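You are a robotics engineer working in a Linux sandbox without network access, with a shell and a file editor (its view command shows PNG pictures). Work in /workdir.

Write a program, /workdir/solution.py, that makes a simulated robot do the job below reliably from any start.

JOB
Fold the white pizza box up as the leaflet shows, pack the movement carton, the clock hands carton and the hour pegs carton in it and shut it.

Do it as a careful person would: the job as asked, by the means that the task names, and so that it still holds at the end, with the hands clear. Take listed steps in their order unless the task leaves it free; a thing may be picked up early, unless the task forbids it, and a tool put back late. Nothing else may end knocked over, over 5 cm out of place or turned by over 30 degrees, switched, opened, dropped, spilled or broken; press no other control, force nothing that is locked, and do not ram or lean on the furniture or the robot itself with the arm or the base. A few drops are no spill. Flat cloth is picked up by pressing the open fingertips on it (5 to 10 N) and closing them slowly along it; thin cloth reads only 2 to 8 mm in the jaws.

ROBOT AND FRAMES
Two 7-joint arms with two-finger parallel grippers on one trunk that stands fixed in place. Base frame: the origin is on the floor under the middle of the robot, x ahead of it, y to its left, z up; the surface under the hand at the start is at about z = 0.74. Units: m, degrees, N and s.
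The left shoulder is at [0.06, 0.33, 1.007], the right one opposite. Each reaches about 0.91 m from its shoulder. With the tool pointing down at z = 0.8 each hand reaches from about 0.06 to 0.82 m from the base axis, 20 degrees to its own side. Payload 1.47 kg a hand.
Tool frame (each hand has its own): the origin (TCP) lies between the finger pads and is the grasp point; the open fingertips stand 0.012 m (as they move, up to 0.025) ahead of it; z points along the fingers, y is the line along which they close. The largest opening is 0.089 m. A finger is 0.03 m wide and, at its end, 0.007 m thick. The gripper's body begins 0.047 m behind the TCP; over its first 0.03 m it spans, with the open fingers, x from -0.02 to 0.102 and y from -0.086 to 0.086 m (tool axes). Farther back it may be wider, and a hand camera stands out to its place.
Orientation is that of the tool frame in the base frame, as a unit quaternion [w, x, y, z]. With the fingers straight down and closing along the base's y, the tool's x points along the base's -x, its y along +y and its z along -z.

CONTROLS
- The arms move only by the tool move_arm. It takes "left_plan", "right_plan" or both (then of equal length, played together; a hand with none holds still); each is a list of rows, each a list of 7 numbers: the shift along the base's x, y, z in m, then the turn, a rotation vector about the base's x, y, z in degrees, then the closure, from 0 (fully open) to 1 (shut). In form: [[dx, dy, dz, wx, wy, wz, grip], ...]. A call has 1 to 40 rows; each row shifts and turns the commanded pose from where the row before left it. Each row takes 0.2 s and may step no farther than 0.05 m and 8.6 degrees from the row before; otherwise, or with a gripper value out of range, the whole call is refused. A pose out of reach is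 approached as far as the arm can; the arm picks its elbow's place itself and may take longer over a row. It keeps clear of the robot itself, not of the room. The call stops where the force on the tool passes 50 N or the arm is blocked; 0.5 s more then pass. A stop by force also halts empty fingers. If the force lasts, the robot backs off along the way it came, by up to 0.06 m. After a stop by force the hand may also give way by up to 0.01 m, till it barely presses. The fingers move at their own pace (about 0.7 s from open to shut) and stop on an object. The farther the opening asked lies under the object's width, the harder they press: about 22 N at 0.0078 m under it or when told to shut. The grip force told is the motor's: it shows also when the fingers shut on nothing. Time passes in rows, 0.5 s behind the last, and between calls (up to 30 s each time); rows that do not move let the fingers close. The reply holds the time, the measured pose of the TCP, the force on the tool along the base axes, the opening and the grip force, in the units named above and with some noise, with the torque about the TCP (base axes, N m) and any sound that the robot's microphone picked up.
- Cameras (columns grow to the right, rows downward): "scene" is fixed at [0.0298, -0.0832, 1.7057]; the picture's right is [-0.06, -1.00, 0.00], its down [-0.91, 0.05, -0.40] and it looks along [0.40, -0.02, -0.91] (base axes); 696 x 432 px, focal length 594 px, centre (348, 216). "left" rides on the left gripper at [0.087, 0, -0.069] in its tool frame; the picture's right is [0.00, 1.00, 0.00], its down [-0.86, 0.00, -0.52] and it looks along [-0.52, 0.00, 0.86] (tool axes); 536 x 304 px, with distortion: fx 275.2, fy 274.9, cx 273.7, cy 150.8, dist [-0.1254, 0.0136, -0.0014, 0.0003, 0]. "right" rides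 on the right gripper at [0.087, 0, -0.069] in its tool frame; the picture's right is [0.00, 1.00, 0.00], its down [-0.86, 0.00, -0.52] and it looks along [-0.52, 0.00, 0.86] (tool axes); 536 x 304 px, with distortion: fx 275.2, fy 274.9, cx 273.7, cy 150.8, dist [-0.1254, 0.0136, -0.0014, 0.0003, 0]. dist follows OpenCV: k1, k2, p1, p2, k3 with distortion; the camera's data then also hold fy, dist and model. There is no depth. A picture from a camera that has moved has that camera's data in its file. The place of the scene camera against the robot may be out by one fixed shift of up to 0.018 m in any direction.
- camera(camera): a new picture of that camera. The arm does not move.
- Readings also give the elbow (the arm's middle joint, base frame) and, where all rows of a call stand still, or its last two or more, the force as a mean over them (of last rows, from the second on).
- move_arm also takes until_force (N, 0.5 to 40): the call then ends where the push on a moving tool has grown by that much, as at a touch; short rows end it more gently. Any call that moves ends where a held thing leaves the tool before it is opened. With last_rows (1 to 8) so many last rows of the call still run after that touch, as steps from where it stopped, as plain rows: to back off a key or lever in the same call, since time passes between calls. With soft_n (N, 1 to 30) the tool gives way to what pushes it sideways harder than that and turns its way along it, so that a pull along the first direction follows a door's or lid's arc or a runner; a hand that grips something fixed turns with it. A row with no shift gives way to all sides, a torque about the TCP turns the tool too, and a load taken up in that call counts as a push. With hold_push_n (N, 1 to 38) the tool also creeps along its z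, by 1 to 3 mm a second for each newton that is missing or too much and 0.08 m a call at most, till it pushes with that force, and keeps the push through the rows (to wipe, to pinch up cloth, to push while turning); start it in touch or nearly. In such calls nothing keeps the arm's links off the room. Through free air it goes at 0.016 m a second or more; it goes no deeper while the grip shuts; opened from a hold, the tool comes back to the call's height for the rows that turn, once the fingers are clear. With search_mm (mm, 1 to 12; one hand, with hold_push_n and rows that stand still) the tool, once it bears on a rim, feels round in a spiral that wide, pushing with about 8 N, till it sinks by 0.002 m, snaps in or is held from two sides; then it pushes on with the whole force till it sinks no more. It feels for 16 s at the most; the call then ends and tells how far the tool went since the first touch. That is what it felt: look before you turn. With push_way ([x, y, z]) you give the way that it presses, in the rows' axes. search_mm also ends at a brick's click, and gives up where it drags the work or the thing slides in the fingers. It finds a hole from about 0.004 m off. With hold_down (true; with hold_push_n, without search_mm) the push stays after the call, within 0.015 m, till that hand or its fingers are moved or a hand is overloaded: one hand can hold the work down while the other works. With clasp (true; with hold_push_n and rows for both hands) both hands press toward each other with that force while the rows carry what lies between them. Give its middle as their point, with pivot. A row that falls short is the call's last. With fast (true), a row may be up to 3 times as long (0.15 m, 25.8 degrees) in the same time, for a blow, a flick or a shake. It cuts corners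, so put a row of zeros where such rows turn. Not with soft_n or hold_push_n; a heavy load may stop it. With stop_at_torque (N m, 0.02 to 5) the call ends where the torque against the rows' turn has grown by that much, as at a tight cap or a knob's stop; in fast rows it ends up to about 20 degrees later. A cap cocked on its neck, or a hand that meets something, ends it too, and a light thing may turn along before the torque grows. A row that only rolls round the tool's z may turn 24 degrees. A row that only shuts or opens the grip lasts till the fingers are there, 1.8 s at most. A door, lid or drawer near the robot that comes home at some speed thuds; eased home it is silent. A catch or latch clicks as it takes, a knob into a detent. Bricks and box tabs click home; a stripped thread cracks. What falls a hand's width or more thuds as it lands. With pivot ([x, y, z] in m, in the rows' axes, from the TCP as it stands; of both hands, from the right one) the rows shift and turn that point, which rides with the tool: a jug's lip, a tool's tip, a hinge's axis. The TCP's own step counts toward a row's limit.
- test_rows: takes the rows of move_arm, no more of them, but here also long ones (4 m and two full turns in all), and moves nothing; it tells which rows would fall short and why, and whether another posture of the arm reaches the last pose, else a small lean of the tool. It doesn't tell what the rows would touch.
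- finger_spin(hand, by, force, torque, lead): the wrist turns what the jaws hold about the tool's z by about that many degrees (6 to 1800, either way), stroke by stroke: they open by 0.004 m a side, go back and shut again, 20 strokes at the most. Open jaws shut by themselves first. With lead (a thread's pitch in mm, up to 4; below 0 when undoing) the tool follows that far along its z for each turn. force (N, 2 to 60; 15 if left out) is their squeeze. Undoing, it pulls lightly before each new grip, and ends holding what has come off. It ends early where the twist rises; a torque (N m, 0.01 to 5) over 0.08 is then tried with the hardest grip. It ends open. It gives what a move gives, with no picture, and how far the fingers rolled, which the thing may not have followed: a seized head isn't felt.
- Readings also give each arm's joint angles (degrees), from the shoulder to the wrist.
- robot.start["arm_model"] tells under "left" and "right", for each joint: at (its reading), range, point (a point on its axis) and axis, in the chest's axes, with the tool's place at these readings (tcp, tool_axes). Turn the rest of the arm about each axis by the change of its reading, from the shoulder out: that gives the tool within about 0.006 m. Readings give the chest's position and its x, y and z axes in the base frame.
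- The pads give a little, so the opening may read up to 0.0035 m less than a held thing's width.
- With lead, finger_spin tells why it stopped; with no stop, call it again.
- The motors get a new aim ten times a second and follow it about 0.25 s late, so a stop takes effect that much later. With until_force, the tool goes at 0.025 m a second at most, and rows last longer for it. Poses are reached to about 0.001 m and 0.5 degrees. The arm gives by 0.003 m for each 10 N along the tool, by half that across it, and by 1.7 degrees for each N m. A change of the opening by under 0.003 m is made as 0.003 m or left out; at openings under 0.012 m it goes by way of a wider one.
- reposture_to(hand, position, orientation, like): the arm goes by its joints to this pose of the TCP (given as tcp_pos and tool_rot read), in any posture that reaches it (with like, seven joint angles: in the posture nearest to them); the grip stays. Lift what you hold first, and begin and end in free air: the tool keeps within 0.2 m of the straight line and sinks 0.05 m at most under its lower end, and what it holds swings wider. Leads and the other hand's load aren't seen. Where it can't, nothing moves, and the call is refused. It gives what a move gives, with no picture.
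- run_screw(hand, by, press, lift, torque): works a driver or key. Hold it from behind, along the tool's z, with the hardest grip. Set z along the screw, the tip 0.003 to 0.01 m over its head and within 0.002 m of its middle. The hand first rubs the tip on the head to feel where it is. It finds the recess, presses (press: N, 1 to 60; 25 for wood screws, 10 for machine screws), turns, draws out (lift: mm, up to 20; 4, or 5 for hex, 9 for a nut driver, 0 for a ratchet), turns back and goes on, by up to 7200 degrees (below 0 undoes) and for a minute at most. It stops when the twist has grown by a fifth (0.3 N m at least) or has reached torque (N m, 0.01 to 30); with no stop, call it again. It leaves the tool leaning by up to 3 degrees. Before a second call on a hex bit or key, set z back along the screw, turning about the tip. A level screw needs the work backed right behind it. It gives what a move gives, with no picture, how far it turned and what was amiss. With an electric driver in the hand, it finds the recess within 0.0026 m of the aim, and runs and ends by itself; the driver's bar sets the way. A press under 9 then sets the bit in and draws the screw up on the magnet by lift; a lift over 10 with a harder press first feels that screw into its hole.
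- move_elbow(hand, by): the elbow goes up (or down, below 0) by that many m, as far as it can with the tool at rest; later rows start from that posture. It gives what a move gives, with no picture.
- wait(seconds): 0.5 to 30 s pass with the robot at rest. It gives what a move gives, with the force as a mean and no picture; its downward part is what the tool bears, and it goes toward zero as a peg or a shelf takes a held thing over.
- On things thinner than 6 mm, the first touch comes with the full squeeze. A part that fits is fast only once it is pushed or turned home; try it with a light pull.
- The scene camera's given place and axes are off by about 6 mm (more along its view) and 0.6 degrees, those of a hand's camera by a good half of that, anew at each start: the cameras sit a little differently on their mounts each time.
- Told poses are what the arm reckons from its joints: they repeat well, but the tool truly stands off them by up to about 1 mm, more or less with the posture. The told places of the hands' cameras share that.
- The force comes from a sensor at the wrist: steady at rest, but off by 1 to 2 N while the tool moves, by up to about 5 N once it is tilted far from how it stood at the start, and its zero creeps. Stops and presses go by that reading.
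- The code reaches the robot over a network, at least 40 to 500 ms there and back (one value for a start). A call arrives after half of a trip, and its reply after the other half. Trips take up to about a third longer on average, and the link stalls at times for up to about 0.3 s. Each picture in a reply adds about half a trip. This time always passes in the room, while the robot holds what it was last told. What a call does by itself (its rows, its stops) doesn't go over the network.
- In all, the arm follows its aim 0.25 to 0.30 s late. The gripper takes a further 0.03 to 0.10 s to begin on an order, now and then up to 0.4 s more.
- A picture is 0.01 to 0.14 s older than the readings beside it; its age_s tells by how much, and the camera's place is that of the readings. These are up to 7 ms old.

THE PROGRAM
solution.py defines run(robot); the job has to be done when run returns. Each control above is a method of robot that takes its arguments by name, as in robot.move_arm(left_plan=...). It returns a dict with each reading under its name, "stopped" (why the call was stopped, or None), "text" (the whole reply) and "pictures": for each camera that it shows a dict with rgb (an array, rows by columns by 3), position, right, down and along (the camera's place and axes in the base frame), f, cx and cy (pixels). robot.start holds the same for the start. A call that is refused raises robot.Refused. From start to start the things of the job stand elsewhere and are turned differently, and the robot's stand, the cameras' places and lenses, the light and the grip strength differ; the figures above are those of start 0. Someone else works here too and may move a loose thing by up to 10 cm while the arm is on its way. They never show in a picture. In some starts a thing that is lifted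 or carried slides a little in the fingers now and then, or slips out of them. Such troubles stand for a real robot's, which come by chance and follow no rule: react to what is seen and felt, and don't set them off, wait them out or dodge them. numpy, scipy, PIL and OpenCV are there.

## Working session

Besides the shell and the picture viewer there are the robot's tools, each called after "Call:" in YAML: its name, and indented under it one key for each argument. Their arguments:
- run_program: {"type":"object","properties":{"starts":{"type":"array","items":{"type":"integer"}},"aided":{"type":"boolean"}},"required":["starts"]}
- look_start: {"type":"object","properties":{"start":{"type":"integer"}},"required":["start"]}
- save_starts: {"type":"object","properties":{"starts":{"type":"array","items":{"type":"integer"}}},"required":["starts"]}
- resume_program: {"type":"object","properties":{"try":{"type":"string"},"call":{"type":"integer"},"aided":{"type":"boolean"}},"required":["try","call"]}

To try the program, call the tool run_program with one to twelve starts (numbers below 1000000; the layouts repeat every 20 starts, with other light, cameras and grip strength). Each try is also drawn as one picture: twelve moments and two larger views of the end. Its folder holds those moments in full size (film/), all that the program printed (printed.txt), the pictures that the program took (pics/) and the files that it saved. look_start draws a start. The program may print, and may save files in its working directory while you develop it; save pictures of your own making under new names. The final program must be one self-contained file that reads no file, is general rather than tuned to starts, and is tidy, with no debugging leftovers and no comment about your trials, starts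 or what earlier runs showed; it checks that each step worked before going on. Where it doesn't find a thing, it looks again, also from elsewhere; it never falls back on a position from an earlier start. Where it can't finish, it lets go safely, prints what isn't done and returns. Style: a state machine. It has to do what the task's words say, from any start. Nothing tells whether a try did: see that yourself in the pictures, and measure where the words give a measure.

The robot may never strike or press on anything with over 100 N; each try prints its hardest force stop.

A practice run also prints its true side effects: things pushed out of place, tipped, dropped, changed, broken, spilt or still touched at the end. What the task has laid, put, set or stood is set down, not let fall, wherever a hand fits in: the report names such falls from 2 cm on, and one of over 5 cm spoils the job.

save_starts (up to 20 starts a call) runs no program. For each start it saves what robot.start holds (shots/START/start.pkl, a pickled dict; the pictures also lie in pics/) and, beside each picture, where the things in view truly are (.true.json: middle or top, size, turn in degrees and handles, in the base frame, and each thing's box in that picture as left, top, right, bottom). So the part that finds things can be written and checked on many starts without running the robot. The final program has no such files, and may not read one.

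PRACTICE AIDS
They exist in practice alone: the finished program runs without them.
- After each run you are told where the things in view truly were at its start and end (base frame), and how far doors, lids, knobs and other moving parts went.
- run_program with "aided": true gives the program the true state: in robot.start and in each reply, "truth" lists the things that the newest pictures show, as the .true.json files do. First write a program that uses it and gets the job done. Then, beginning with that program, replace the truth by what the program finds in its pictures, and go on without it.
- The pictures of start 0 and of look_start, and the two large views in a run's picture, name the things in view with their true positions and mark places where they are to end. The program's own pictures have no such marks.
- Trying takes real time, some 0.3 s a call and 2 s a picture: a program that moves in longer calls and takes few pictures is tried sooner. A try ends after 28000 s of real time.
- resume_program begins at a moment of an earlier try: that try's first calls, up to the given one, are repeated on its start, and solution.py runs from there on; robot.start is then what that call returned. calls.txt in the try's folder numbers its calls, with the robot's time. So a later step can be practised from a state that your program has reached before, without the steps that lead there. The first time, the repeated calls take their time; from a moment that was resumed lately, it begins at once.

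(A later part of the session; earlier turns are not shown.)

```bash
cd /workdir; cat src/h_folds.py
```

```text
# ---------------------------------------------------------------- folding motions, in box axes
#
# A flap is taken off the table by the pad of one open finger: the pad's corner presses on the
# cut edge, rolls it up by friction, and the other corner is twisted under it. `side` (1 or -1)
# says at which end of the crease the hand's camera is.

FINGER_HALF, FINGER_THICK = 15, 7
SET_SHARE = 0.64  # the share of a further bend that a crease keeps
Scoop = namedtuple("Scoop", "force down opening lean twist roll back")
FLAP_SCOOP = Scoop(force=9, down=4.5, opening=FULL_OPENING, lean=3.5, twist=5, roll=7, back=3)
STRIP_SCOOP = Scoop(force=7, down=1, opening=62, lean=8, twist=8, roll=11, back=4)


def pad_at(spot, axes, opening, way, corner=0):
    """The end of the pad of the finger that stands toward way, at a spot."""
    return Pose.of_tip(spot, axes, opening, (corner, np.sign(axes[:, 1] @ way) * opening / 2, 0))


def back_at(spot, axes, way, offset=FINGER_THICK):
    """The end of the shut fingers' back that faces way, at a spot."""
    return Pose.of_tip(spot, axes, 0, (0, np.sign(axes[:, 1] @ way) * offset, 0))


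def press_at(spot, axes):
    """The shut fingers over a spot, with their lowest edge at its height."""
    return Pose.of_tip(spot, axes, 0).shifted(Z * (abs(axes[2]) @ (FINGER_HALF, FINGER_THICK, 0)))


class Flap(namedtuple("Flap", "hinge out length side")):
    """A part of the blank that lies on the table beyond a crease, and how the hand meets it."""

    @property
    def crease(self):
        return np.cross(Z, self.out)

    def along(self, angle):
        return self.out * cos(angle) + Z * sin(angle)

    def underside(self, angle, reach):
        return self.hinge + HALF_CARD * (Z + self.along(angle - 90)) + reach * self.along(angle)

    def axes(self, lean, twist=0, roll=0):
        return turn(Z, twist) @ turn(self.out, roll) @ tool_axes(self.side * self.crease, self.out, lean)

    def corner(self, which, opening):
        return self.side * vec(which * FINGER_HALF, opening / 2, 0)

    def contact(self, angle, lean, overlap):
        """Where the fingertips are when they bear on the flap, overlapping it by so much."""
        if angle < 90 - lean:
            return self.underside(angle, self.length) + overlap * self.axes(lean)[:, 2]
        return self.underside(angle, self.length - overlap)

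    def ready_pose(self, scoop):
        spot = self.hinge + FINGER_HALF * self.crease + (self.length + 5) * self.out
        return Pose.of_tip(spot, self.axes(scoop.lean, scoop.twist), scoop.opening, self.corner(1, scoop.opening))

    def under_pose(self, edge, scoop, lean, depth, share):
        """The pad's leading corner under an edge; share is how much of the roll is left."""
        axes = self.axes(lean, -scoop.back * share, scoop.roll * share)
        return Pose.of_tip(edge + depth * axes[:, 2] - FINGER_HALF * self.crease, axes, scoop.opening,
                           self.corner(-1, scoop.opening))

    def arc_pose(self, angle, lean=12):
        overlap = ramp(angle, (36, 90 - lean), (6, 11))
        opening = ramp(angle, (70, 115), (FLAP_SCOOP.opening, 27))
        return pad_at(self.contact(angle, lean, overlap), self.axes(lean), opening, self.out)

    def press_pose(self, angle):
        return back_at(self.contact(angle, 0, 8), self.axes(0), -self.out)

    def pressed_angle(self, hand):
        tip = hand.pose.tip((0, -self.side * FINGER_THICK, 0)) - self.hinge - HALF_CARD * Z
        out, up = tip @ self.out, tip[2]
        return math.degrees(math.atan2(up, out) + math.asin(HALF_CARD / math.hypot(up, out))) % 360


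def get_under(hand, flap, scoop, path):
    """Scoop the flap's edge off the table and lead it along the path, pushing on it."""
    ready, push = flap.ready_pose(scoop), -scoop.force * flap.out
    first, second = flap.corner(1, scoop.opening), flap.corner(-1, scoop.opening)
    hand.move([ready.shifted(62 * Z)])
    hand.lower_to(ready.shifted(5 * Z))
    hand.touch_down(ready, force=2, step=2)
    sunk = hand.aim.shifted(-Z * max(0, hand.give(scoop.down * Z - push)[2]))
    hand.move([sunk] * 6, push=push)
    rolls, twists = np.linspace(0, 1, round(scoop.roll / 1.8) + 1)[1:], np.linspace(0, 1, scoop.back + 1)[1:]
    aim = hand.aim
    hand.move([aim.turned(turn(flap.out, scoop.roll * s), second).shifted(Z * s * scoop.roll / 22)
               for s in rolls], push=push)
    aim = hand.aim
    hand.move([aim.turned(turn(Z, -(scoop.twist + scoop.back) * s), first) for s in twists], push=push)
    hand.move(path, start=path[0], push=push)
    if hand.force @ flap.out < 2 or not -20 < (hand.pose.tcp - path[-1].tcp) @ flap.out < 11:
        raise Trouble("the edge slipped off the finger")


def lift_flap(hand, flap, scoop, top):
    """Take a flap off the table and bend it up to top degrees."""
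    first = math.degrees(3.2 / flap.length)
    get_under(hand, flap, scoop, [
        flap.under_pose(flap.underside(angle, flap.length), scoop, ramp(angle, (first, 22), (scoop.lean, 12)),
                        ramp(angle, (first, 46), (3, 7.2)), ramp(angle, (first, 30), (1, 0)))
        for angle in np.linspace(first, 46, 14)])
    hand.move([flap.arc_pose(angle).shifted(hand.give(ramp(angle, (36, 125), (6, 4.5)) * flap.along(angle + 90)))
               for angle in np.linspace(46, top, 9)[1:]])
    hand.job.call("wait", seconds=1)
    hand.shift(15 * flap.out + 45 * Z)


def overbend(hand, flap, goal, most):
    """Bend a raised flap on to goal degrees, with at most so much force, and let it spring back."""
    hand.move([raised(flap.press_pose(15), 75)])
    hand.lower_to(flap.press_pose(15))
    hand.move([flap.press_pose(angle) for angle in np.linspace(15, min(135, goal), 9)[1:]])
    for _ in range(7):
        angle = flap.pressed_angle(hand)
        if angle > goal - 1.5 or hand.force[2] > most:
            break
        hand.shift(flap.press_pose(min(goal + 1, angle + 9)).tcp - hand.pose.tcp, step=3)
    inward = flap.along(flap.pressed_angle(hand) + 90)
    if hand.force @ inward < -7:
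        hand.move([hand.pose.shifted(hand.give(7 * inward)).opened(0)])
    hand.job.call("wait", seconds=4)
    reached = flap.pressed_angle(hand)
    hand.move([flap.press_pose(angle) for angle in np.linspace(reached, min(reached, 85), 6)[1:]])
    hand.shift(45 * Z)
    return reached


class Ear(namedtuple("Ear", "across end camera")):
    """An ear of a standing side: across points to that side, end to the ear."""

    def pose(self, angle):
        """The shut fingers behind the ear. At first they lean away from the side, so as not to push
        it over; then they rise, to carry the ear over the floor's slots."""
        along = self.end * cos(angle) - self.across * sin(angle)
        inward = -self.across * cos(angle) - self.end * sin(angle)
        axes = tool_axes(self.camera, self.across, ramp(angle, (45, 90), (12, 0)))
        depth = FINGER_HALF * abs(inward @ axes[:, 0]) + FINGER_THICK * abs(inward @ axes[:, 1]) + HALF_CARD
        spot = 96.5 * self.across + 88 * self.end + 36 * along - depth * inward
        return press_at(spot + Z * ramp(angle, (50, 115), (6, 23)), axes)


def turn_ear_in(hand, ear, start, top):
    hand.move([withdrawn(ear.pose(start), 62)])
    hand.lower_to(ear.pose(start))
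    if hand.move([ear.pose(angle) for angle in np.linspace(start, top, 16)[1:]], until_force=12):
        raise Trouble("the ear is caught")
    hand.job.call("wait", seconds=3)
    hand.move([ear.pose(angle) for angle in np.linspace(top, 70, 5)[1:]] + [raised(ear.pose(70), 75)])


class Strip(Flap):
    """The front wall, its top and the inner wall. `wall` is the front wall's angle, `knee` the
    sum of the two folds at its top."""

    def inner_wall(self, wall, top, knee, reach):
        return (self.hinge + HALF_CARD * (Z + self.along(wall + knee - 90)) + 49 * self.along(wall)
                + 7.1 * self.along(wall + top) + reach * self.along(wall + knee))

    def end(self, wall, knee, back=0):
        return self.inner_wall(wall, knee - min(knee / 2, 12), knee, 45 - back)

    def knee_pose(self, wall, knee, lean, overlap):
        axes = self.axes(lean)
        spot = self.end(wall, knee) + overlap * axes[:, 2] if wall + knee < 90 - lean else self.end(wall, knee, overlap)
        return pad_at(spot, axes, STRIP_SCOOP.opening, Y)

    def curl_pose(self, wall, knee, reach=36):
        top, lean = min(knee - 10, 90), ramp(knee, (110, 170), (0, -12))
        spot = (self.inner_wall(wall, top, knee, reach) if wall + knee > 90
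                else self.inner_wall(wall, top, knee, 45) - 9 * Z)
        return back_at(spot, self.axes(lean), -Y, ramp(wall + knee + lean, (176, 184), (7, -7)))

    def wall_pose(self, wall, opening):
        overlap = ramp(wall, (50, 89), (8, 5))
        return pad_at(self._replace(length=49).contact(wall, 15, overlap), self.axes(15), opening, Y)

    def jaw_pose(self, knee, lean, most_top=82):
        """One pad behind the upright front wall, the other on the inner wall."""
        axes = self.axes(lean)
        spot, across = self.inner_wall(90, min(0.65 * knee, most_top), knee, 36), self.side * axes[:, 1]
        opening = (93.3 - spot[1]) / across[1] if lean >= 0 else (vec(0, 93.3, 50) - spot) @ across
        return pad_at(spot, axes, opening, -Y)


def crease_strip(hand, strip, scoop):
    """Take the flat strip off the table so that the folds at the wall's top give first."""
    get_under(hand, strip, scoop, [
        strip.under_pose(strip.end(11 - 10 * s, 14 - 8 * s), scoop, 5 + 3 * s, 6 - 1.5 * s, s)
        for s in np.linspace(1, 0, 7)])
    stations = np.array([(11, 14, 5, 6), (16, 25, 2, 6), (20, 37, 0, 6), (23, 50, -3, 7),
                         (32, 65, -3, 10), (55, 55, 0, 12), (88, 48, 0, 12)], float)
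    hand.move([strip.knee_pose(*between) for a, b in zip(stations, stations[1:])
               for between in np.linspace(a, b, 4)[1:]])
    hand.job.call("wait", seconds=1.5)
    hand.move([strip.knee_pose(wall, knee, 0, 12) for wall, knee in ((75, 40), (60, 30), (45, 22))])
    hand.shift(vec(0, 20, 40))


def curl_strip(hand, strip):
    """Push the front wall up against the ears and curl the inner wall over them. Pressing close
    to the wall first makes its top fold rather than the weaker crease beyond."""
    def over(y, height):
        return Pose.of_tip((0, y, height), strip.axes(0), 0)

    hand.move([over(175, 130), over(175, 65)])
    hand.move([strip.curl_pose(wall, ramp(wall, (40, 80), (25, 42)), ramp(wall, (55, 89), (36, 22)))
               for wall in np.linspace(42, 89, 8)])
    hand.move([over(76, height) for height in np.linspace(70, 48, 12)])
    hand.job.call("wait", seconds=2)
    hand.move([over(*spot) for spot in ((76, 53), (69, 53), (62, 52), (54, 49), (46, 46))])
    hand.move([strip.curl_pose(89, knee) for knee in np.linspace(105, 174, 15)])
    hand.job.call("wait", seconds=3)
    hand.shift(vec(0, -18, 4))
    hand.shift(90 * Z)


def roll_strip(hand, strip):
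    """Stand the curled strip up and squeeze the inner wall down past the floor."""
    hand.move([strip.wall_pose(38, 67).shifted(70 * Z), strip.wall_pose(38, 67)])
    hand.move([strip.wall_pose(wall, 67) for wall in np.linspace(46, 89, 8)]
              + [strip.wall_pose(89, opening) for opening in (59, 52, 46, 46)])
    hand.move([strip.jaw_pose(knee, ramp(knee, (90, 125, 155), (15, 5, -12))) for knee in np.linspace(90, 155, 17)[1:]])
    hand.move([strip.jaw_pose(165, -12, 72)] * 3)
    pinch = strip.jaw_pose(180, -12, 72).opened(0)
    hand.move([pinch] * 3)
    hand.job.call("wait", seconds=1.5)
    hand.move([pinch.shifted(-6 * Z)] * 2)
    hand.move([pinch.shifted(-3 * Z).opened(max(36, hand.now.opening + 16))] * 2)
    hand.shift(vec(0, -5, 80))


def lock_strip(hand, strip, spots):
    """Pinch the doubled wall at its foot and press it home at some spots along it. Gives how
    thick it was and how high it stands at most."""
    def astride(height, opening):
        return Pose.of_tip((0, 88.5, height), strip.axes(-4), opening)

    hand.move([astride(70, 31)])
    hand.lower_to(astride(9, 31))
    hand.move([astride(9, 0)] * 4)
    thickness, heights = hand.now.opening, []
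    hand.move([astride(9, 31)] * 2)
    hand.shift(70 * Z)
    for x in spots:
        hand.move([Pose.of_tip((x, 85, height), strip.axes(0), 0) for height in (80, 80, 80, 64)])
        hand.touch_down(Pose.of_tip((x, 85, 55), strip.axes(0), 0))
        hand.press(28, 8)
        heights.append(hand.pose.tip()[2])
        hand.shift(45 * Z)
    return thickness, max(heights)


# The lid. `back` is the back wall's angle, `lid` and `flap` those of the next two creases, and
# `lift` the lid's angle to the table while both back creases give.

LID_LENGTH = 174.8
FRONT_VIEW = Pose.of_tip((0, 190, 180), tool_axes(X, Y, 20), 50)


def lid_way(angle):
    return vec(0, -cos(angle), sin(angle))


def lid_point(back, lid, reach, outside=HALF_CARD):
    return (vec(0, -91.6, HALF_CARD) + 49.1 * lid_way(back) + reach * lid_way(back + lid)
            + outside * lid_way(back + lid - 90))


def flap_point(back, lid, flap, reach):
    angle = back + lid + flap
    return lid_point(back, lid, 173.3, 0) + reach * lid_way(angle) + HALF_CARD * lid_way(angle - 90)


def back_and_lid(lift):
    lid = max(min(0.43 * lift, 14), lift - 90)
    return lift - lid, lid


def hook_pose(camera, lift, flap, lean=None):
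    """The outer pad under the half raised flap."""
    lean = ramp(lift, (0, 35), (32, 5)) if lean is None else lean
    return pad_at(flap_point(*back_and_lid(lift), flap + 5, 19), tool_axes(camera, -Y, lean), 60, -Y)


def shove_pose(back, lid, lean, overlap):
    """The shut fingers' narrow side behind the lid's free edge."""
    axes = tool_axes(-Y, -Y, lean)
    spot = (lid_point(back, lid, LID_LENGTH) + overlap * axes[:, 2] if back + lid < 90 - lean
            else lid_point(back, lid, LID_LENGTH - overlap))
    return Pose.of_tip(spot, axes, 0, (-FINGER_HALF, 0, 0))


def raise_pose(lift):
    return shove_pose(*back_and_lid(lift), ramp(lift, (40, 90), (42, 30)), ramp(lift, (20, 70, 127), (16, 20, 25)))


def lower_pose(lid):
    return shove_pose(90, lid, 32, LID_LENGTH - 90 / sin(lid))


def stop_pose(y, z):
    """Open fingers as a stop behind the back wall."""
    return Pose.of_tip((0, y, z), tool_axes(-Y, -Y, 12), 80, (-FINGER_HALF, 0, 0))


def tuck_pose(camera, lid, flap, opening=56):
    """One pad on the flap, the other finger on the lid."""
    spot = flap_point(90, lid, flap, 24)
    spans = spot - np.array([lid_point(90, lid, reach) for reach in np.linspace(60, 170, 221)])
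    span = spans[abs(np.linalg.norm(spans, axis=1) - opening).argmin()]
    lean = min(-12, math.degrees(math.atan2(span[2], span[1])))
    return pad_at(spot, tool_axes(camera, -Y, lean), opening, Y)


def catch_pose(camera, flap):
    return pad_at(flap_point(90, 68, flap, 24), tool_axes(camera, -Y, -15), 50, Y)


def ease_flap(hand, camera, angle):
    """Push the lid's flap back down to an angle, from its inner side."""
    flap = Flap(-314 * Y, -Y, 40, camera[0])
    path = [back_at(flap.underside(between, 28) + 2 * HALF_CARD * flap.along(between + 90), flap.axes(0), flap.out)
            for between in np.linspace(115, angle, 12)]
    hand.move([raised(path[0], 75)])
    hand.lower_to(path[0])
    hand.move(path[1:])
    hand.job.call("wait", seconds=3)
    hand.move([raised(path[5])])


def hook_lid(hand, camera, flap):
    """Lift the flat lid by its flap till the back creases give, and let it down again."""
    under = hook_pose(camera, 0, flap)
    hand.move([under.shifted(vec(0, -18, 70))])
    hand.lower_to(under.shifted(-18 * Y))
    hand.move([under], step=6)
    hand.move([hook_pose(camera, lift, flap + min(lift, 10)) for lift in np.linspace(0, 100, 22)[1:]])
    hand.job.call("wait", seconds=3)
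    hand.move([hook_pose(camera, lift, flap, 5) for lift in np.linspace(100, 40, 8)[1:]])
    hand.shift(60 * Z)
    hand.shift(-130 * Y)
```

```bash
cd /workdir; sed -n 1,420p src/i_job.py
```

```text
# ---------------------------------------------------------------- both hands at the box

class Job:
    """The robot, and all that is believed about the things on the table."""

    def __init__(self, robot):
        self.robot, self.reply = robot, robot.start
        self.box = self.around = None
        self.guesses = self.possible = []
        self.cartons, self.packed, self.failed_grips = {}, [], []
        self.lost = False
        self.tries, self.false_alarms = 1, 0
        self.clicks = 0
        self.hands = [Hand(self, "left"), Hand(self, "right")]
        self.planner = Planner(self)

    def call(self, method, **arguments):
        self.reply = getattr(self.robot, method)(**arguments)
        self.clicks += str(self.reply.get("heard")).count("click")
        return self.reply

    def rest_pose(self, hand):
        return Pose.of_tip((330, 500 * hand.side, 220), tool_axes(heading(32 * hand.side)), 0)

    def fly(self, goals):
        goals = {hand: goal for hand, goal in goals.items() if not hand.is_near(goal)}
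        for hand in goals:
            hand.unflip(self.rest_pose(hand))
        for hand, poses in self.planner.routes(goals):
            hand.play(poses, step=48, swing=8.4)
            hand.raise_elbow()

    def park(self, *hands):
        self.fly({hand: self.rest_pose(hand) for hand in hands})

    def high_views(self):
        views, y = [], (160, 210, 270)[self.tries % 3]
        for x, lean in ((340, 20), (380, 0), (430, -20)):
            self.fly({hand: Pose.of_tip((x, y * hand.side, 310), tool_axes(heading(190 * hand.side), X, lean), 0)
                      for hand in self.hands})
            views += [hand.view() for hand in self.hands]
        return views

    def view_pose(self, hand, spot, camera):
        """A pose over a spot in the world, or as near as the arm gets; camera counts from the
        arm's own direction."""
        bearing, far = hand.bearing(spot), np.clip(np.linalg.norm((spot - hand.shoulder)[:2]), 300, 640)
        tip = (*(hand.shoulder + far * heading(bearing))[:2], spot[2])
        return Pose.of_tip(tip, tool_axes(heading(bearing + camera)), 0)

    def expect(self, guesses):
        """Name the ways in which creases may stand after the work that now begins."""
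        self.guesses = self.possible = guesses

    def read(self, views):
        """Bring the belief about the box up to date. Guesses are kept till views decide them. Views
        that miss the box are passed over once it has been found again and again where it was."""
        box, lead = read_box(views, self.box, self.guesses)
        self.lost = box is None and self.false_alarms < 2
        if self.lost:
            raise Trouble("the box is not where it was")
        self.box, self.guesses = box or self.box, self.guesses if lead < 4 else []
        return views

    def look(self, *hands):
        return self.read([hand.view() for hand in hands])

    def inspect(self, hand):
        """Look at the box; while creases stay in doubt, look at them from other sides too."""
        views, start = self.look(hand), hand.now
        for swing in (80, -80, 40, -40, 130, -130):
            if self.guesses and len(views) < 3:
                spot = self.box.outlines()[NAMES.index(next(iter(self.guesses[0])))].mean(0)
                camera = heading_of(start.axes[:, 0]) + swing
                pose = Pose.of_tip((*spot[:2], max(spot[2] + 90, 140)), tool_axes(heading(camera)), hand.opening)
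                if self.planner.clearance(hand, pose) > 5:
                    self.fly({hand: pose})
                    views = self.read(views + [hand.view()])
        self.guesses = []

    @property
    def unpacked(self):
        return [carton for carton in CARTONS if carton.name not in self.packed]

    def note_cartons(self, views):
        for carton in self.unpacked:
            sighting = find_carton(views, self.box, carton)
            if sighting:
                self.cartons[carton.name] = sighting

    def find_again(self):
        views, last, lost = self.high_views(), self.box, self.lost
        if read_box(views, last, self.guesses)[0] is None:
            self.box = find_box(views, last) or last
        self.read(views)
        self.false_alarms += lost and np.linalg.norm(self.box.place - last.place) < 5

    def slide_box(self, place):
        """Take the box by a side that stands, or press on it while none does, and slide it to a place."""
        sides = [(99 * out[0], y, 30) for side, out in SIDES for y in (-45, 0, 45)
                 if self.box.angles[f"{side} side"] > 70]
        choices = []
        for hand, camera, lean in itertools.product(self.hands, (Y, -Y), (0, 20, -20)):
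            for spot in sides or [(0, y, 3 + FINGER_HALF * abs(sin(lean))) for y in (0, -60, -120)]:
                pose = Pose.of_tip(spot, tool_axes(camera, Y, lean), 36 if sides else 80)
                choices.append(Choice(hand, [pose], abs(lean) / 4, None))
        margins = self.planner.margins_of(choices, np.array([self.box.place, place])).min(0)
        hand, (pose,), *_ = choices[np.argmax(margins.clip(max=AMPLE) - [c.cost for c in choices])]
        self.park(hand.other)
        self.fly({hand: withdrawn(pose).in_world(self.box.place)})
        self.look(hand)
        if sides:
            hand.move([withdrawn(pose, 65)])
            hand.lower_to(pose)
            hand.move([pose.opened(0)] * 4)
        else:
            hand.come_down_on(pose)
            hand.press(18, 2)
        start, change = hand.aim, place - self.box.place
        change[2] = wrap(change[2])
        path = [start.in_world(self.box.place + share * change) for share in np.linspace(0, 1, 6)[1:]]
        hand.play(path, step=10, swing=3)
        self.box = self.box.but(place=place)
        if sides:
            hand.move([hand.aim.opened(pose.opening)] * 3)
        hand.lift_off()
        self.look(hand)

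    def is_free(self, pose, passing):
        """Whether a hand at a pose in box axes keeps off all that stands up, also while creases
        pass these angles."""
        balls = arm_balls(*pose, pose.tcp, pose.tcp)[:HAND]
        boxes = [self.box.but(angles, (0, 0, 0)) for angles in [{}, *passing]]
        return all((box.distance(balls) - RADII[:HAND]).min() > 8 for box in boxes)

    def works(self, ways, poses_of):
        """Each hand with each way to do a piece of work."""
        return [Choice(hand, [raised(poses[0]), *poses], 0, way)
                for way in ways for poses in [poses_of(way)] for hand in self.hands]

    def holds(self, spots, passing):
        """Each way to hold the box down at one of the spots while creases pass these angles."""
        choices = []
        stances = list(itertools.product(range(0, 360, 30), (12, 24, 35), (1, -1)))
        for (rank, spot), (way, lean, side) in itertools.product(enumerate(spots), stances):
            pose = press_at((*spot, 3), tool_axes(heading(way + 90 * side), heading(way), lean))
            if self.is_free(pose, passing):
                choices += [Choice(hand, [withdrawn(pose), pose], lean / 8 + rank / 2, None) for hand in self.hands]
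        return choices

    def arrange(self, works, holds):
        """Plan a piece of work, and slide the box to where it can be done."""
        for _ in range(4):
            plan = self.planner.best(works, holds)
            if plan.margin < -15:
                break
            if plan.place is self.box.place:
                return plan
            self.slide_box(plan.place)
        raise Trouble("there is no room to work")

    def prepare(self, works, holds, force):
        """Hold the box down with one hand and bring the other over its work."""
        if not holds:
            raise Trouble("there is no spot to hold the box by")
        plan = self.arrange(works, holds)
        self.fly({choice.hand: choice.poses[0].in_world(self.box.place) for choice in (plan.hold, plan.work)})
        self.look(*self.hands)
        if np.linalg.norm((self.box.place - plan.place)[:2]) > 25:
            raise Trouble("the box has moved")
        plan.hold.hand.hold(plan.hold.poses[1], force)
        self.inspect(plan.work.hand)
        self.fly({plan.work.hand: plan.work.poses[0].in_world(self.box.place)})
        return plan.work.hand, plan.work.detail

    def let_go(self):
        for hand in self.hands:
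            if hand.holding:
                hand.lift_off()

    def back_off(self):
        """Take both hands off the work, the holding one last. One that is hemmed in goes again."""
        for hand in 2 * sorted(self.hands, key=lambda hand: hand.holding):
            try:
                hand.retreat()
            except (Trouble, self.robot.Refused) as trouble:
                print(f"backing off: {trouble}")


# ---------------------------------------------------------------- the steps
#
# Each step does its work, looks at the result and says whether it is good. It may be entered
# again at any time, and then goes on from what it sees.

def spread(name, low, high):
    return [{name: angle} for angle in range(low, high + 1, 4)]


def pull_free(job, hidden):
    """Slide the blank out from under whatever hides its outline. False if nothing lies on it."""
    hidden = hidden[job.around.room(hidden)[1] < 16]
    if len(hidden) < 6:
        return False
    job.around.add([hidden[np.linalg.norm(hidden - point, axis=1) < 150] for point in hidden])
    places = job.planner.free_places()
    if len(places):
        job.slide_box(places[np.linalg.norm((places - job.box.place) * (1, 1, 4), axis=1).argmin()])
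    return len(places) > 0


def survey(job):
    """Find the blank and all around it, and calibrate the hand cameras on the blank's outline."""
    job.box = job.around = None
    for hand in job.hands:
        hand.mount[:] = 0
    high = job.high_views()
    job.box = find_box(high)
    if job.box is None:
        return False
    job.around, low = Surroundings(high, job.box), []
    for camera in (100, 0, -100):
        job.fly({hand: job.view_pose(hand, to_world(job.box.place, vec(0, y, 150)), camera * hand.side)
                 for hand, y in zip(job.hands, (120, -240))})
        low += [hand.view() for hand in job.hands]
    views = high + low
    job.box = fit_box(views, job.box, {}, (14, 10, 7, 4, 2.5, 2.5), mounts=[hand.mount for hand in job.hands])
    job.around = Surroundings(high, job.box)
    job.note_cartons(views)
    if any(share_seen(group, job.box) < 0.55 for group in (high, low[0::2], low[1::2])):
        return False
    return job.tries > 4 or not pull_free(job, hidden_outline(views, job.box))


def raise_flap(job, name, hinge, out, length, spots, goal, most):
    """Crease a side, a wing or the lid's flap till it rests at about the goal angle."""
    def poses(flap):
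        return [flap.ready_pose(FLAP_SCOOP), flap.arc_pose(50), flap.arc_pose(100), flap.press_pose(15),
                flap.press_pose(150 if most else 80)]

    def check():
        hand.move([raised(flap.press_pose(15))])
        job.inspect(hand)
        job.fly({hand: raised(flap.press_pose(15)).in_world(job.box.place)})

    ears = EARS.get(name, ())
    guesses = [guess | dict.fromkeys(ears, bend)
               for guess in spread(name, 0, 120) for bend in ((0, -18, -35) if ears else (0,))]
    hand, flap = job.prepare(job.works([Flap(hinge, out, length, side) for side in (1, -1)], poses),
                             job.holds(spots, [{name: angle} for angle in (60, 100, 125, 155)]), 30)
    bent = min(100, 50 + goal)
    if job.box.angles[name] < 25:
        job.expect(guesses)
        lift_flap(hand, flap, FLAP_SCOOP._replace(force=7 + 1.5 * min(job.tries, 4)), bent)
        check()
    bent = np.clip(bent, *(job.box.angles[name] / SET_SHARE + vec(6, 34)))
    for _ in range(3):
        if not 25 < job.box.angles[name] < goal - 4:
            break
        job.expect(guesses)
        bent = overbend(hand, flap, min(bent + (goal - job.box.angles[name]) / SET_SHARE, 168), most)
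        check()
    return job.box.angles[name] > goal - 7


def raise_side(job, side, out):
    spots = [(x * out[0], y) for y in (0, 35, -35) for x in (0, -20, -40)]
    return raise_flap(job, f"{side} side", 96.5 * out, out, 49.1, spots, 86, 30)


def raise_wing(job, side, out):
    spots = [(x * out[0], y) for y in (-215, -180) for x in (-35, 0)]
    return raise_flap(job, f"{side} wing", 92 * out - 247 * Y, out, 39.4, spots, 95, 15)


def raise_lid_flap(job):
    return raise_flap(job, "flap", -314 * Y, -Y, 40, [(0, -200), (0, -175), (0, -155)], 45, 15)


def fold_ear(job, name, across, end):
    side = PANELS[name].parent
    spots = [(x * across[0], y * end[1]) for x, y in ((0, -20), (0, -50), (-40, -50))]
    hand, ear = job.prepare(
        job.works([Ear(across, end, camera) for camera in (X, Y, -X, -Y)],
                  lambda ear: [ear.pose(angle) for angle in (-55, 20, 90, 155)]),
        job.holds(spots, [{name: angle} for angle in (90, 125, 155)]), 18)
    if job.box.angles[name] < 78:
        job.expect([guess | {side: job.box.angles[side] - sag} for guess in spread(name, -38, 120) for sag in (0, 6)])
        turn_ear_in(hand, ear, job.box.angles[name] - 28, min(150 + 5 * job.tries, 165))
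        hand.move([raised(ear.pose(45))])
        job.inspect(hand)
    return job.box.angles[name] > 74


def strip_guesses():
    """How the strip may lie: flat, creased, curled, caught on the floor or locked."""
    def strip(wall, top, inner):
        return {"front wall": wall, "wall top": top, "inner wall": inner}

    return ([strip(0, 0, 0), strip(90, 90, 90) | SQUARED, strip(90, 76, 103) | SQUARED]
            + [strip(wall, top, 2) for wall in range(10, 51, 5) for top in (12, 21, 30, 39)]
            + [strip(wall, *knee) for wall in (44, 50, 56) for knee in ((54, 28), (54, 42), (50, 60), (35, 65))])


def fold_front_wall(job):
    """Raise the front wall, roll the inner wall over the ears and lock its two tabs in the floor."""
    def poses(strip):
        return [strip.ready_pose(STRIP_SCOOP), strip.knee_pose(88, 48, 0, 12),
                strip.curl_pose(89, 174).shifted(-15 * Y), strip.wall_pose(46, 67),
                strip.jaw_pose(90, 15), strip.jaw_pose(180, -12, 72)]

    def wall():
        return job.box.angles["front wall"]

    def check():
        over = Pose.of_tip((0, 130, 150), strip.axes(0), hand.opening)
        hand.move([over])
        job.inspect(hand)
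        job.fly({hand: over.in_world(job.box.place)})

    hand, strip = job.prepare(job.works([Strip(91.5 * Y, Y, 101.1, side) for side in (-1, 1)], poses),
                              job.holds([(0, -55), (35, -50), (-35, -50)], []), 30)
    if wall() < 25:
        job.expect(strip_guesses())
        crease_strip(hand, strip, STRIP_SCOOP._replace(force=5 + 2 * min(job.tries, 4)))
        check()
    if 25 <= wall() < 75:
        job.expect(strip_guesses())
        curl_strip(hand, strip)
        roll_strip(hand, strip)
        check()
    if wall() < 75:
        return False
    job.expect(strip_guesses())
    thickness, height = lock_strip(hand, strip, (0,) if job.tries == 1 else (0, 45, -45))
    check()
    return thickness < 13 and height < 52.5 and wall() > 85 and (job.clicks >= 2 or job.tries > 2)


FINGER_PROFILE = ((0, 4), (7, 10), (13, 10), (16, 42))  # mm out from the pad, mm back from the tip
Pick = namedtuple("Pick", "carton hand place width spare pose")


def grip_pose(place, height, opening, lean=0):
    along = heading(place[2])
    return Pose.of_tip((*place[:2], height), tool_axes(along, along, -lean), min(opening, FULL_OPENING))


def grips(seen, quarter, spare):
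    """Poses astride a carton, each with a cost. The hand leans with one that lies askew as far as
    it can, and may take it off its middle."""
    width, across = seen.size[1 - quarter % 2], seen.axes @ heading(90 * quarter + 90)
    yaw = heading_of(across) - 90
    if not seen.askew:
        return [(grip_pose((*seen.place[:2], yaw), seen.floor + 5, width + spare), 0)]
    tilt = heading_of((seen.axes[2, 2], -seen.axes[:, 2] @ heading(yaw)))
    opening, along = np.ptp(seen.corners @ heading(yaw + 90)) + spare, heading(yaw) * cos(tilt) + Z * sin(tilt)
    poses = []
    for lean, off in itertools.product({np.clip(tilt, -8, most) for most in (35, 22, 8)}, (0, -10, 10)):
        x, y, height = seen.middle + off * along
        pose = grip_pose((x, y, yaw), height, opening, lean)
        poses.append((pose.shifted(4 * pose.axes[:, 2]), abs(tilt - lean) / 2 + abs(off) + 90 * abs(across[2])))
    return poses


def finger_room(job, carton, pose):
    """How far the fingers at a pose in world axes keep from the walls and from the other cartons."""
    points = np.array([pose.tip((x, side * (pose.opening / 2 + out), -back))
                       for out, back in FINGER_PROFILE for x in (-15, -5, 5, 15) for side in (1, -1)])
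    gaps, low = [job.box.distance(points).min() - HALF_CARD], points[:-8]
    for other in CARTONS:
        if other is not carton and other.name in job.cartons:
            place, _, size, *_ = job.cartons[other.name]
            packed = other.name in job.packed
            local = to_local(other.spot, to_local(job.box.place, low)) if packed else to_local(place, low)
            gaps.append((abs(local) - size / 2)[:, :2].max(1).min())
    return min(gaps)


def symmetry(carton):
    return 90 if carton.size[0] == carton.size[1] else 180


def packings(job):
    """Ways to pack the first carton in the list that the fingers can get down beside."""
    judged = []
    for carton, quarter, spare, hand in itertools.product(job.unpacked, range(4), (16, 7), job.hands):
        seen, rank = job.cartons[carton.name], job.unpacked.index(carton)
        place, width = seen.place + 90 * quarter * Z, seen.size[1 - quarter % 2]
        failures = sum(np.linalg.norm(wrap(place - failed, 180)) < 8 for failed in job.failed_grips)
        for pose, cost in grips(seen, quarter, spare) if width < FULL_OPENING - 10 else []:
            cost += 12 * max(3 - finger_room(job, carton, pose), 0) + 10 * width / seen.size[1] - spare
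            cost += 60 * rank + 25 * failures - min(job.planner.reach(hand, [withdrawn(pose), pose]), AMPLE)
            judged.append((cost, 90 * quarter, Pick(carton, hand, place, width, spare, pose)))
    judged.sort(key=lambda entry: entry[0])
    least, _, first = judged[0]
    carton, choices = first.carton, {}
    for cost, turned, pick in judged:
        for angle in range(turned % symmetry(carton), 360, symmetry(carton)):
            if pick.carton is carton and cost < least + 30:
                poses = [grip_pose(carton.spot + angle * Z, height, pick.width - 3) for height in (HOVER, 5.5)]
                choices.setdefault((pick.hand, angle), Choice(pick.hand, poses, cost - least, pick))
    return list(choices.values())


def sight(job, carton, views, *floor):
    """Where the views show a carton. If they do not, it has to be searched for."""
    job.cartons[carton.name] = find_carton(views, job.box, carton, *floor)
    if job.cartons[carton.name] is None:
        del job.cartons[carton.name]
        raise Trouble(f"the {carton.name} is not in view")
    return job.cartons[carton.name]


def search_cartons(job):
    """Look for the cartons from high up, and from nearer by at one that seems to lie askew."""
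    views = job.read(job.high_views())
    job.note_cartons(views)
    for carton in job.unpacked:
        seen = find_askew(views, job.box, carton)
        if seen and (seen.askew or carton.name not in job.cartons):
```

```bash
cd /workdir; sed -n 420,700p src/i_job.py; ls runs | tail -5; ls runs/*107* | head -30
```

```text
        if seen and (seen.askew or carton.name not in job.cartons):
            hand = min(job.hands, key=lambda hand: np.linalg.norm(seen.middle - hand.shoulder))
            for camera in (100, 0, -100):
                job.fly({hand: job.view_pose(hand, vec(*seen.place[:2], 170), camera)})
                views.append(hand.view())
            seen = find_askew(views, job.box, carton) or seen
            job.cartons[carton.name] = seen if seen.askew else seen._replace(tilt=np.zeros(3))
        if carton.name not in job.cartons:
            raise Trouble(f"the {carton.name} is not in view")


def take_askew_carton(job, pick):
    """Grip a carton that lies askew. Gives the pose of that grip, and by how much (tool axes) the
    carton's lowest edge hangs off where a flat one's would be."""
    carton, hand, place, width, _, grip = pick
    last = job.cartons.pop(carton.name)
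    job.fly({hand: withdrawn(grip, HOVER + 20)})
    seen = find_askew([hand.view()], job.box, carton, last)
    if seen is None or np.linalg.norm(seen.middle - last.middle) > 12:
        raise Trouble(f"the {carton.name} has moved")
    hand.play([withdrawn(grip, last.corners[:, 2].max() + 15)])
    hand.play([grip], step=4, until_force=3)
    if np.linalg.norm(hand.now.tcp - grip.tcp) > 7:
        job.failed_grips.append(place)
        hand.play([withdrawn(grip)])
        raise Trouble(f"the fingers did not get down beside the {carton.name}")
    grip = Pose.of_tip(hand.now.tip() + Z, grip.axes, width - 3)
    hand.play([grip.opened(hand.opening)] + [grip] * 4)
    if not hand.grips(width):
        raise Trouble(f"the fingers missed the {carton.name}")
    corners = (last.corners - grip.tip()) @ grip.axes
    along, _, down = corners[corners[:, 2].argmax()]
    to_end = math.copysign(last.size[:2].sum() - width, along - corners[:, 0].mean()) / 2
    return grip, vec(along - to_end, 0, max(down - 2.5, 1))


def take_carton(job, pick):
    """Look at the carton, feel for what it lies on, look once more and grip it. Gives the pose of that grip."""
    def follow(views, *floor):
        change = sight(job, carton, views, *floor).place - place
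        change[2] = wrap(change[2], 90)
        if np.linalg.norm(change) > 18:
            raise Trouble(f"the {carton.name} has moved")
        return place + change

    carton, hand, place, width, spare, _ = pick
    job.fly({hand: grip_pose(place, HOVER, width + spare)})
    views = [hand.view()]
    job.note_cartons(views)
    place = follow(views)
    _, floor, size, *_ = job.cartons[carton.name]
    hand.play([grip_pose(place, height, width + spare) for height in (HOVER, max(floor + size[2] + 25, 60))])
    hand.play([grip_pose(place, floor - 14, width + spare)], step=4, until_force=3)
    if hand.now.tip()[2] > floor + 7:
        job.failed_grips.append(place)
        hand.retreat()
        sight(job, carton, [hand.view()])
        raise Trouble(f"the fingers did not get down beside the {carton.name}")
    floor = hand.now.tip()[2]
    grip = grip_pose(follow([hand.view()], floor, 1.5), floor + 2.5, width - 3)
    hand.play([grip.opened(hand.opening)] + [grip] * 4)
    del job.cartons[carton.name]
    if not hand.grips(width):
        raise Trouble(f"the fingers missed the {carton.name}")
    return grip


def carry(job, pick, goal, hang=0):
    """Take the held carton just over the box's walls to a pose in world axes, allow for how it
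    lies in the fingers, and lower it till it rests on something. True if that is about the goal."""
    hand, height = pick.hand, 68 + 1.5 * hang
    _, route = job.planner.route(hand, hand.world_aim(), hand.roll(), raised(goal, height), hand.other.balls(), height)
    hand.play(route, carrying=True)
    held = not hang and find_carton([hand.view()], job.box, pick.carton, 65, 4)
    if held and held.floor > 45:
        along = goal.axes[:, 0]
        goal = goal.shifted(along * np.clip((hand.now.tip() - held.place * (1, 1, 0)) @ along, -25, 25))
        hand.play([raised(goal, height)], carrying=True)
    if not hand.play([goal.shifted(15 * Z)], step=8, until_force=3, carrying=True) or hand.reading("force")[2] < 1:
        hand.play([goal.shifted(-7 * Z)], step=3, until_force=2, carrying=True)
    return hand.now.tip()[2] < goal.tip()[2] + 13


def note_packed(job, carton):
    """Count a carton as packed if it was seen lying flat at its spot in the box."""
    seen = job.cartons[carton.name]
    along, across, _ = to_local(carton.spot, to_local(job.box.place, seen.middle))
    turned = wrap(seen.place[2] - job.box.place[2] - carton.spot[2], symmetry(carton))
    there = abs(along) < 9 and abs(across) < 6 and abs(turned) < 8 and not seen.askew
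    if there:
        job.packed.append(carton.name)
    return there


def pack(job):
    """Take the next carton from where it lies and set it down at its spot in the box."""
    if job.tries > 2 or any(carton.name not in job.cartons for carton in job.unpacked):
        search_cartons(job)
        if any(note_packed(job, carton) for carton in job.unpacked):
            return True
    plan = job.arrange(packings(job), [])
    pick = carton, hand, _, width, *_ = plan.work.detail
    job.park(hand.other)
    job.fly({hand: plan.work.poses[0].opened(0).in_world(job.box.place)})
    job.look(hand)
    if job.cartons[carton.name].askew:
        grip, droop = take_askew_carton(job, pick)
    else:
        grip, droop = take_carton(job, pick), np.zeros(3)
    goal = plan.work.poses[1].in_world(job.box.place)
    try:
        placed = carry(job, pick, goal.shifted(-goal.axes @ droop), droop[2])
    except Trouble:
        if not hand.grips(width):
            raise
        placed = False
    if not placed:
        carry(job, pick, grip, droop[2])
    hand.move([hand.aim.opened(width + 12)] * 3)
    hand.move([raised(hand.aim)])
    sight(job, carton, job.look(hand) if placed else [hand.view()], 3)
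    return note_packed(job, carton)


def floor_holds(job, lift):
    """Ways for the left hand to hold the packed box down by its floor, between the cartons, while the lid rises."""
    poses = [press_at((-20, y, 3), tool_axes(heading(camera), Y, lean))
             for y in (0, 15, 30) for lean in (12, 18, 24, 30) for camera in range(30, 151, 15)]
    return [Choice(job.hands[0], [withdrawn(pose), pose], 0, None) for pose in poses
            if job.is_free(pose, [dict(zip(("back wall", "lid"), back_and_lid(lift)))])]


def lid_guesses(job):
    """How the lid may stand: sprung back, held over the box, or with its flap tucked in."""
    flap = min(job.box.angles["flap"], 66)
    return [{"lid": lid, "back wall": back, "flap": bent} for back, lid, bent in (
        [(back, lid, flap) for back in range(0, 61, 2) for lid in range(0, back + 1, 12)]
        + [(90, lid, flap) for lid in range(24, 77, 4)] + [(87, lid, 89) for lid in (78, 83, 88, 93)])]


def lid_lift(job):
    return job.box.angles["back wall"] + job.box.angles["lid"]


def crease_back_wall(job):
    """Raise the lid once by its flap, which must not stand so steep that it slides off the finger."""
    works = job.works((X, -X), lambda camera: [hook_pose(camera, lift, job.box.angles["flap"])
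                                               for lift in (0, 35, 70, 100)])
    hand, camera = job.prepare(works, floor_holds(job, 100), 18)
    if lid_lift(job) < 15 and job.box.angles["flap"] > 65 - 2 * job.tries:
        job.expect(spread("flap", 20, 100))
        ease_flap(hand, camera, 23)
        job.inspect(hand)
    if lid_lift(job) < 15:
        job.expect(lid_guesses(job))
        hook_lid(hand, camera, job.box.angles["flap"])
        job.inspect(hand)
    return lid_lift(job) > 15


def tuck_lid_in(job):
    """One hand pushes the lid over and then backs the box; the other tucks the flap in."""
    def check(angles):
        job.box = job.box.but(angles)
        job.guesses = [guess for guess in job.possible if "flap" in angles or guess["lid"] < 77]
        job.look(front)
        if abs(lid_lift(job) - angles["back wall"] - angles["lid"]) > 12:
            raise Trouble("the lid did not follow the hand")

    front, back = job.hands
    behind = Pose.of_tip((0, -340, 220), tool_axes(-Y), 0)
    ready = Pose.of_tip((0, -380, 170), tool_axes(-Y, -Y, 42), 0)
    job.prepare([Choice(back, [behind, ready, raise_pose(24), raise_pose(127), stop_pose(-94, 7)], 0, None)],
                floor_holds(job, 127), 18)
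    job.expect(lid_guesses(job))
    lift = lid_lift(job) - ramp(lid_lift(job), (30, 90), (8, 16))
    back.move([ready, shove_pose(*back_and_lid(lift), ramp(lift, (40, 90), (42, 30)), -25)])
    back.move([raise_pose(lift)], step=20)
    back.move([raise_pose(angle) for angle in np.linspace(lift, 127, 22)[1:]])
    front.move([withdrawn(front.aim, 75)], step=20)
    front.move(sweep(front.aim, FRONT_VIEW, 0))
    back.move([lower_pose(lid) for lid in np.linspace(37, 66, 12)[1:]], step=10)
    flap = job.box.angles["flap"]
    job.box = job.box.but(place=job.box.place + 4 * heading(job.box.place[2] + 90))
    check({"back wall": 90, "lid": 66})
    back.move([lower_pose(66)], step=5)
    front.move([catch_pose(X, flap).shifted(25 * Z)])
    front.move([catch_pose(X, flap + 5)], step=6)
    back.shift(vec(0, -20, 20), step=10)
    back.move([stop_pose(-135, 80), stop_pose(-118, 8)])
    back.move([stop_pose(-94, 7)], step=5)
    stations = np.array([(68, flap + 3), (70.5, 78), (73, 100), (75, 120), (80, 118)])
    front.move([tuck_pose(X, *between) for a, b in zip(stations, stations[1:]) for between in np.linspace(a, b, 5)[1:]])
    front.shift(vec(0, 16, 3), step=4)
    front.shift(60 * Z, step=10)
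    front.move([FRONT_VIEW])
    check({"back wall": 87, "lid": 84, "flap": 89})
    back.shift(vec(0, -30, 20), step=10)
    back.move([raised(back.aim)])


def shut_lid(job):
    """Tuck the lid's flap in, press the lid home and see that it stays."""
    front = job.hands[0]
    if job.guesses:
        job.find_again()
    if lid_lift(job) < 165:
        tuck_lid_in(job)
    job.expect(lid_guesses(job))
    job.fly({front: Pose.of_tip((0, 58, 150), tool_axes(X), 0).in_world(job.box.place)})
    front.move([Pose.of_tip((0, 58, 90), tool_axes(X), 0)])
    front.move([Pose.of_tip((0, 60, 51.5), tool_axes(X), 0)], step=4, until_force=12)
    job.call("wait", seconds=3)
    front.shift(100 * Z, step=20)
    views = [front.view()]
    front.move([FRONT_VIEW])
    job.read(views + [front.view()])
    return lid_lift(job) > 176


def rest(job):
    job.park(*job.hands)
    return True


# ---------------------------------------------------------------- the state machine

State = namedtuple("State", "name step arguments")
SIDES, ENDS = (("near", -X), ("far", X)), (("front", Y), ("back", -Y))
STATES = [
    State("find the things", survey, ()),
    *(State(f"raise the {side} side", raise_side, (side, out)) for side, out in SIDES),
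    *(State(f"turn in the {side} {end} ear", fold_ear, (f"{side} {end} ear", across, way))
      for end, way in ENDS for side, across in SIDES),
    State("fold and lock the front wall", fold_front_wall, ()),
    *(State(f"raise the {side} wing", raise_wing, (side, out)) for side, out in SIDES),
    State("raise the lid's flap", raise_lid_flap, ()),
    *(State(f"pack the {nth} carton", pack, ()) for nth in ("first", "second", "third")),
    State("crease the back wall", crease_back_wall, ()),
    State("shut the lid", shut_lid, ()),
    State("take the hands away", rest, ()),
]
MOST_TRIES = 8


def attempt(job, state):
    """Run a state once. True if it reached its goal; either way the hands end off the box."""
    try:
        if job.lost:
            job.find_again()
        done = state.step(job, *state.arguments)
        job.let_go()
        return done
    except (Trouble, job.robot.Refused, np.linalg.LinAlgError) as trouble:
        print(f"{state.name}: {trouble}")
        job.back_off()
        return False


def run(robot):
    job, index = Job(robot), 0
    while index < len(STATES) and job.tries <= MOST_TRIES:
        if attempt(job, STATES[index]):
            index, job.tries, job.false_alarms, job.planner = index + 1, 1, 0, Planner(job)
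            job.expect([])
        else:
            job.tries, job.guesses = job.tries + 1, job.possible
    if index < len(STATES):
        print("Not done:", ", ".join(state.name for state in STATES[index:]))
    else:
        print("The box is folded, packed and shut.")
107_start232
107_start234
107_start235
107_start237
107_start238
runs/107_start223:
calls.txt
film
film.png
pics
printed.txt
solution.py

runs/107_start224:
calls.txt
film
film.png
pics
printed.txt
solution.py

runs/107_start226:
calls.txt
film
film.png
pics
printed.txt
solution.py

runs/107_start227:
calls.txt
film
film.png
pics
printed.txt
```

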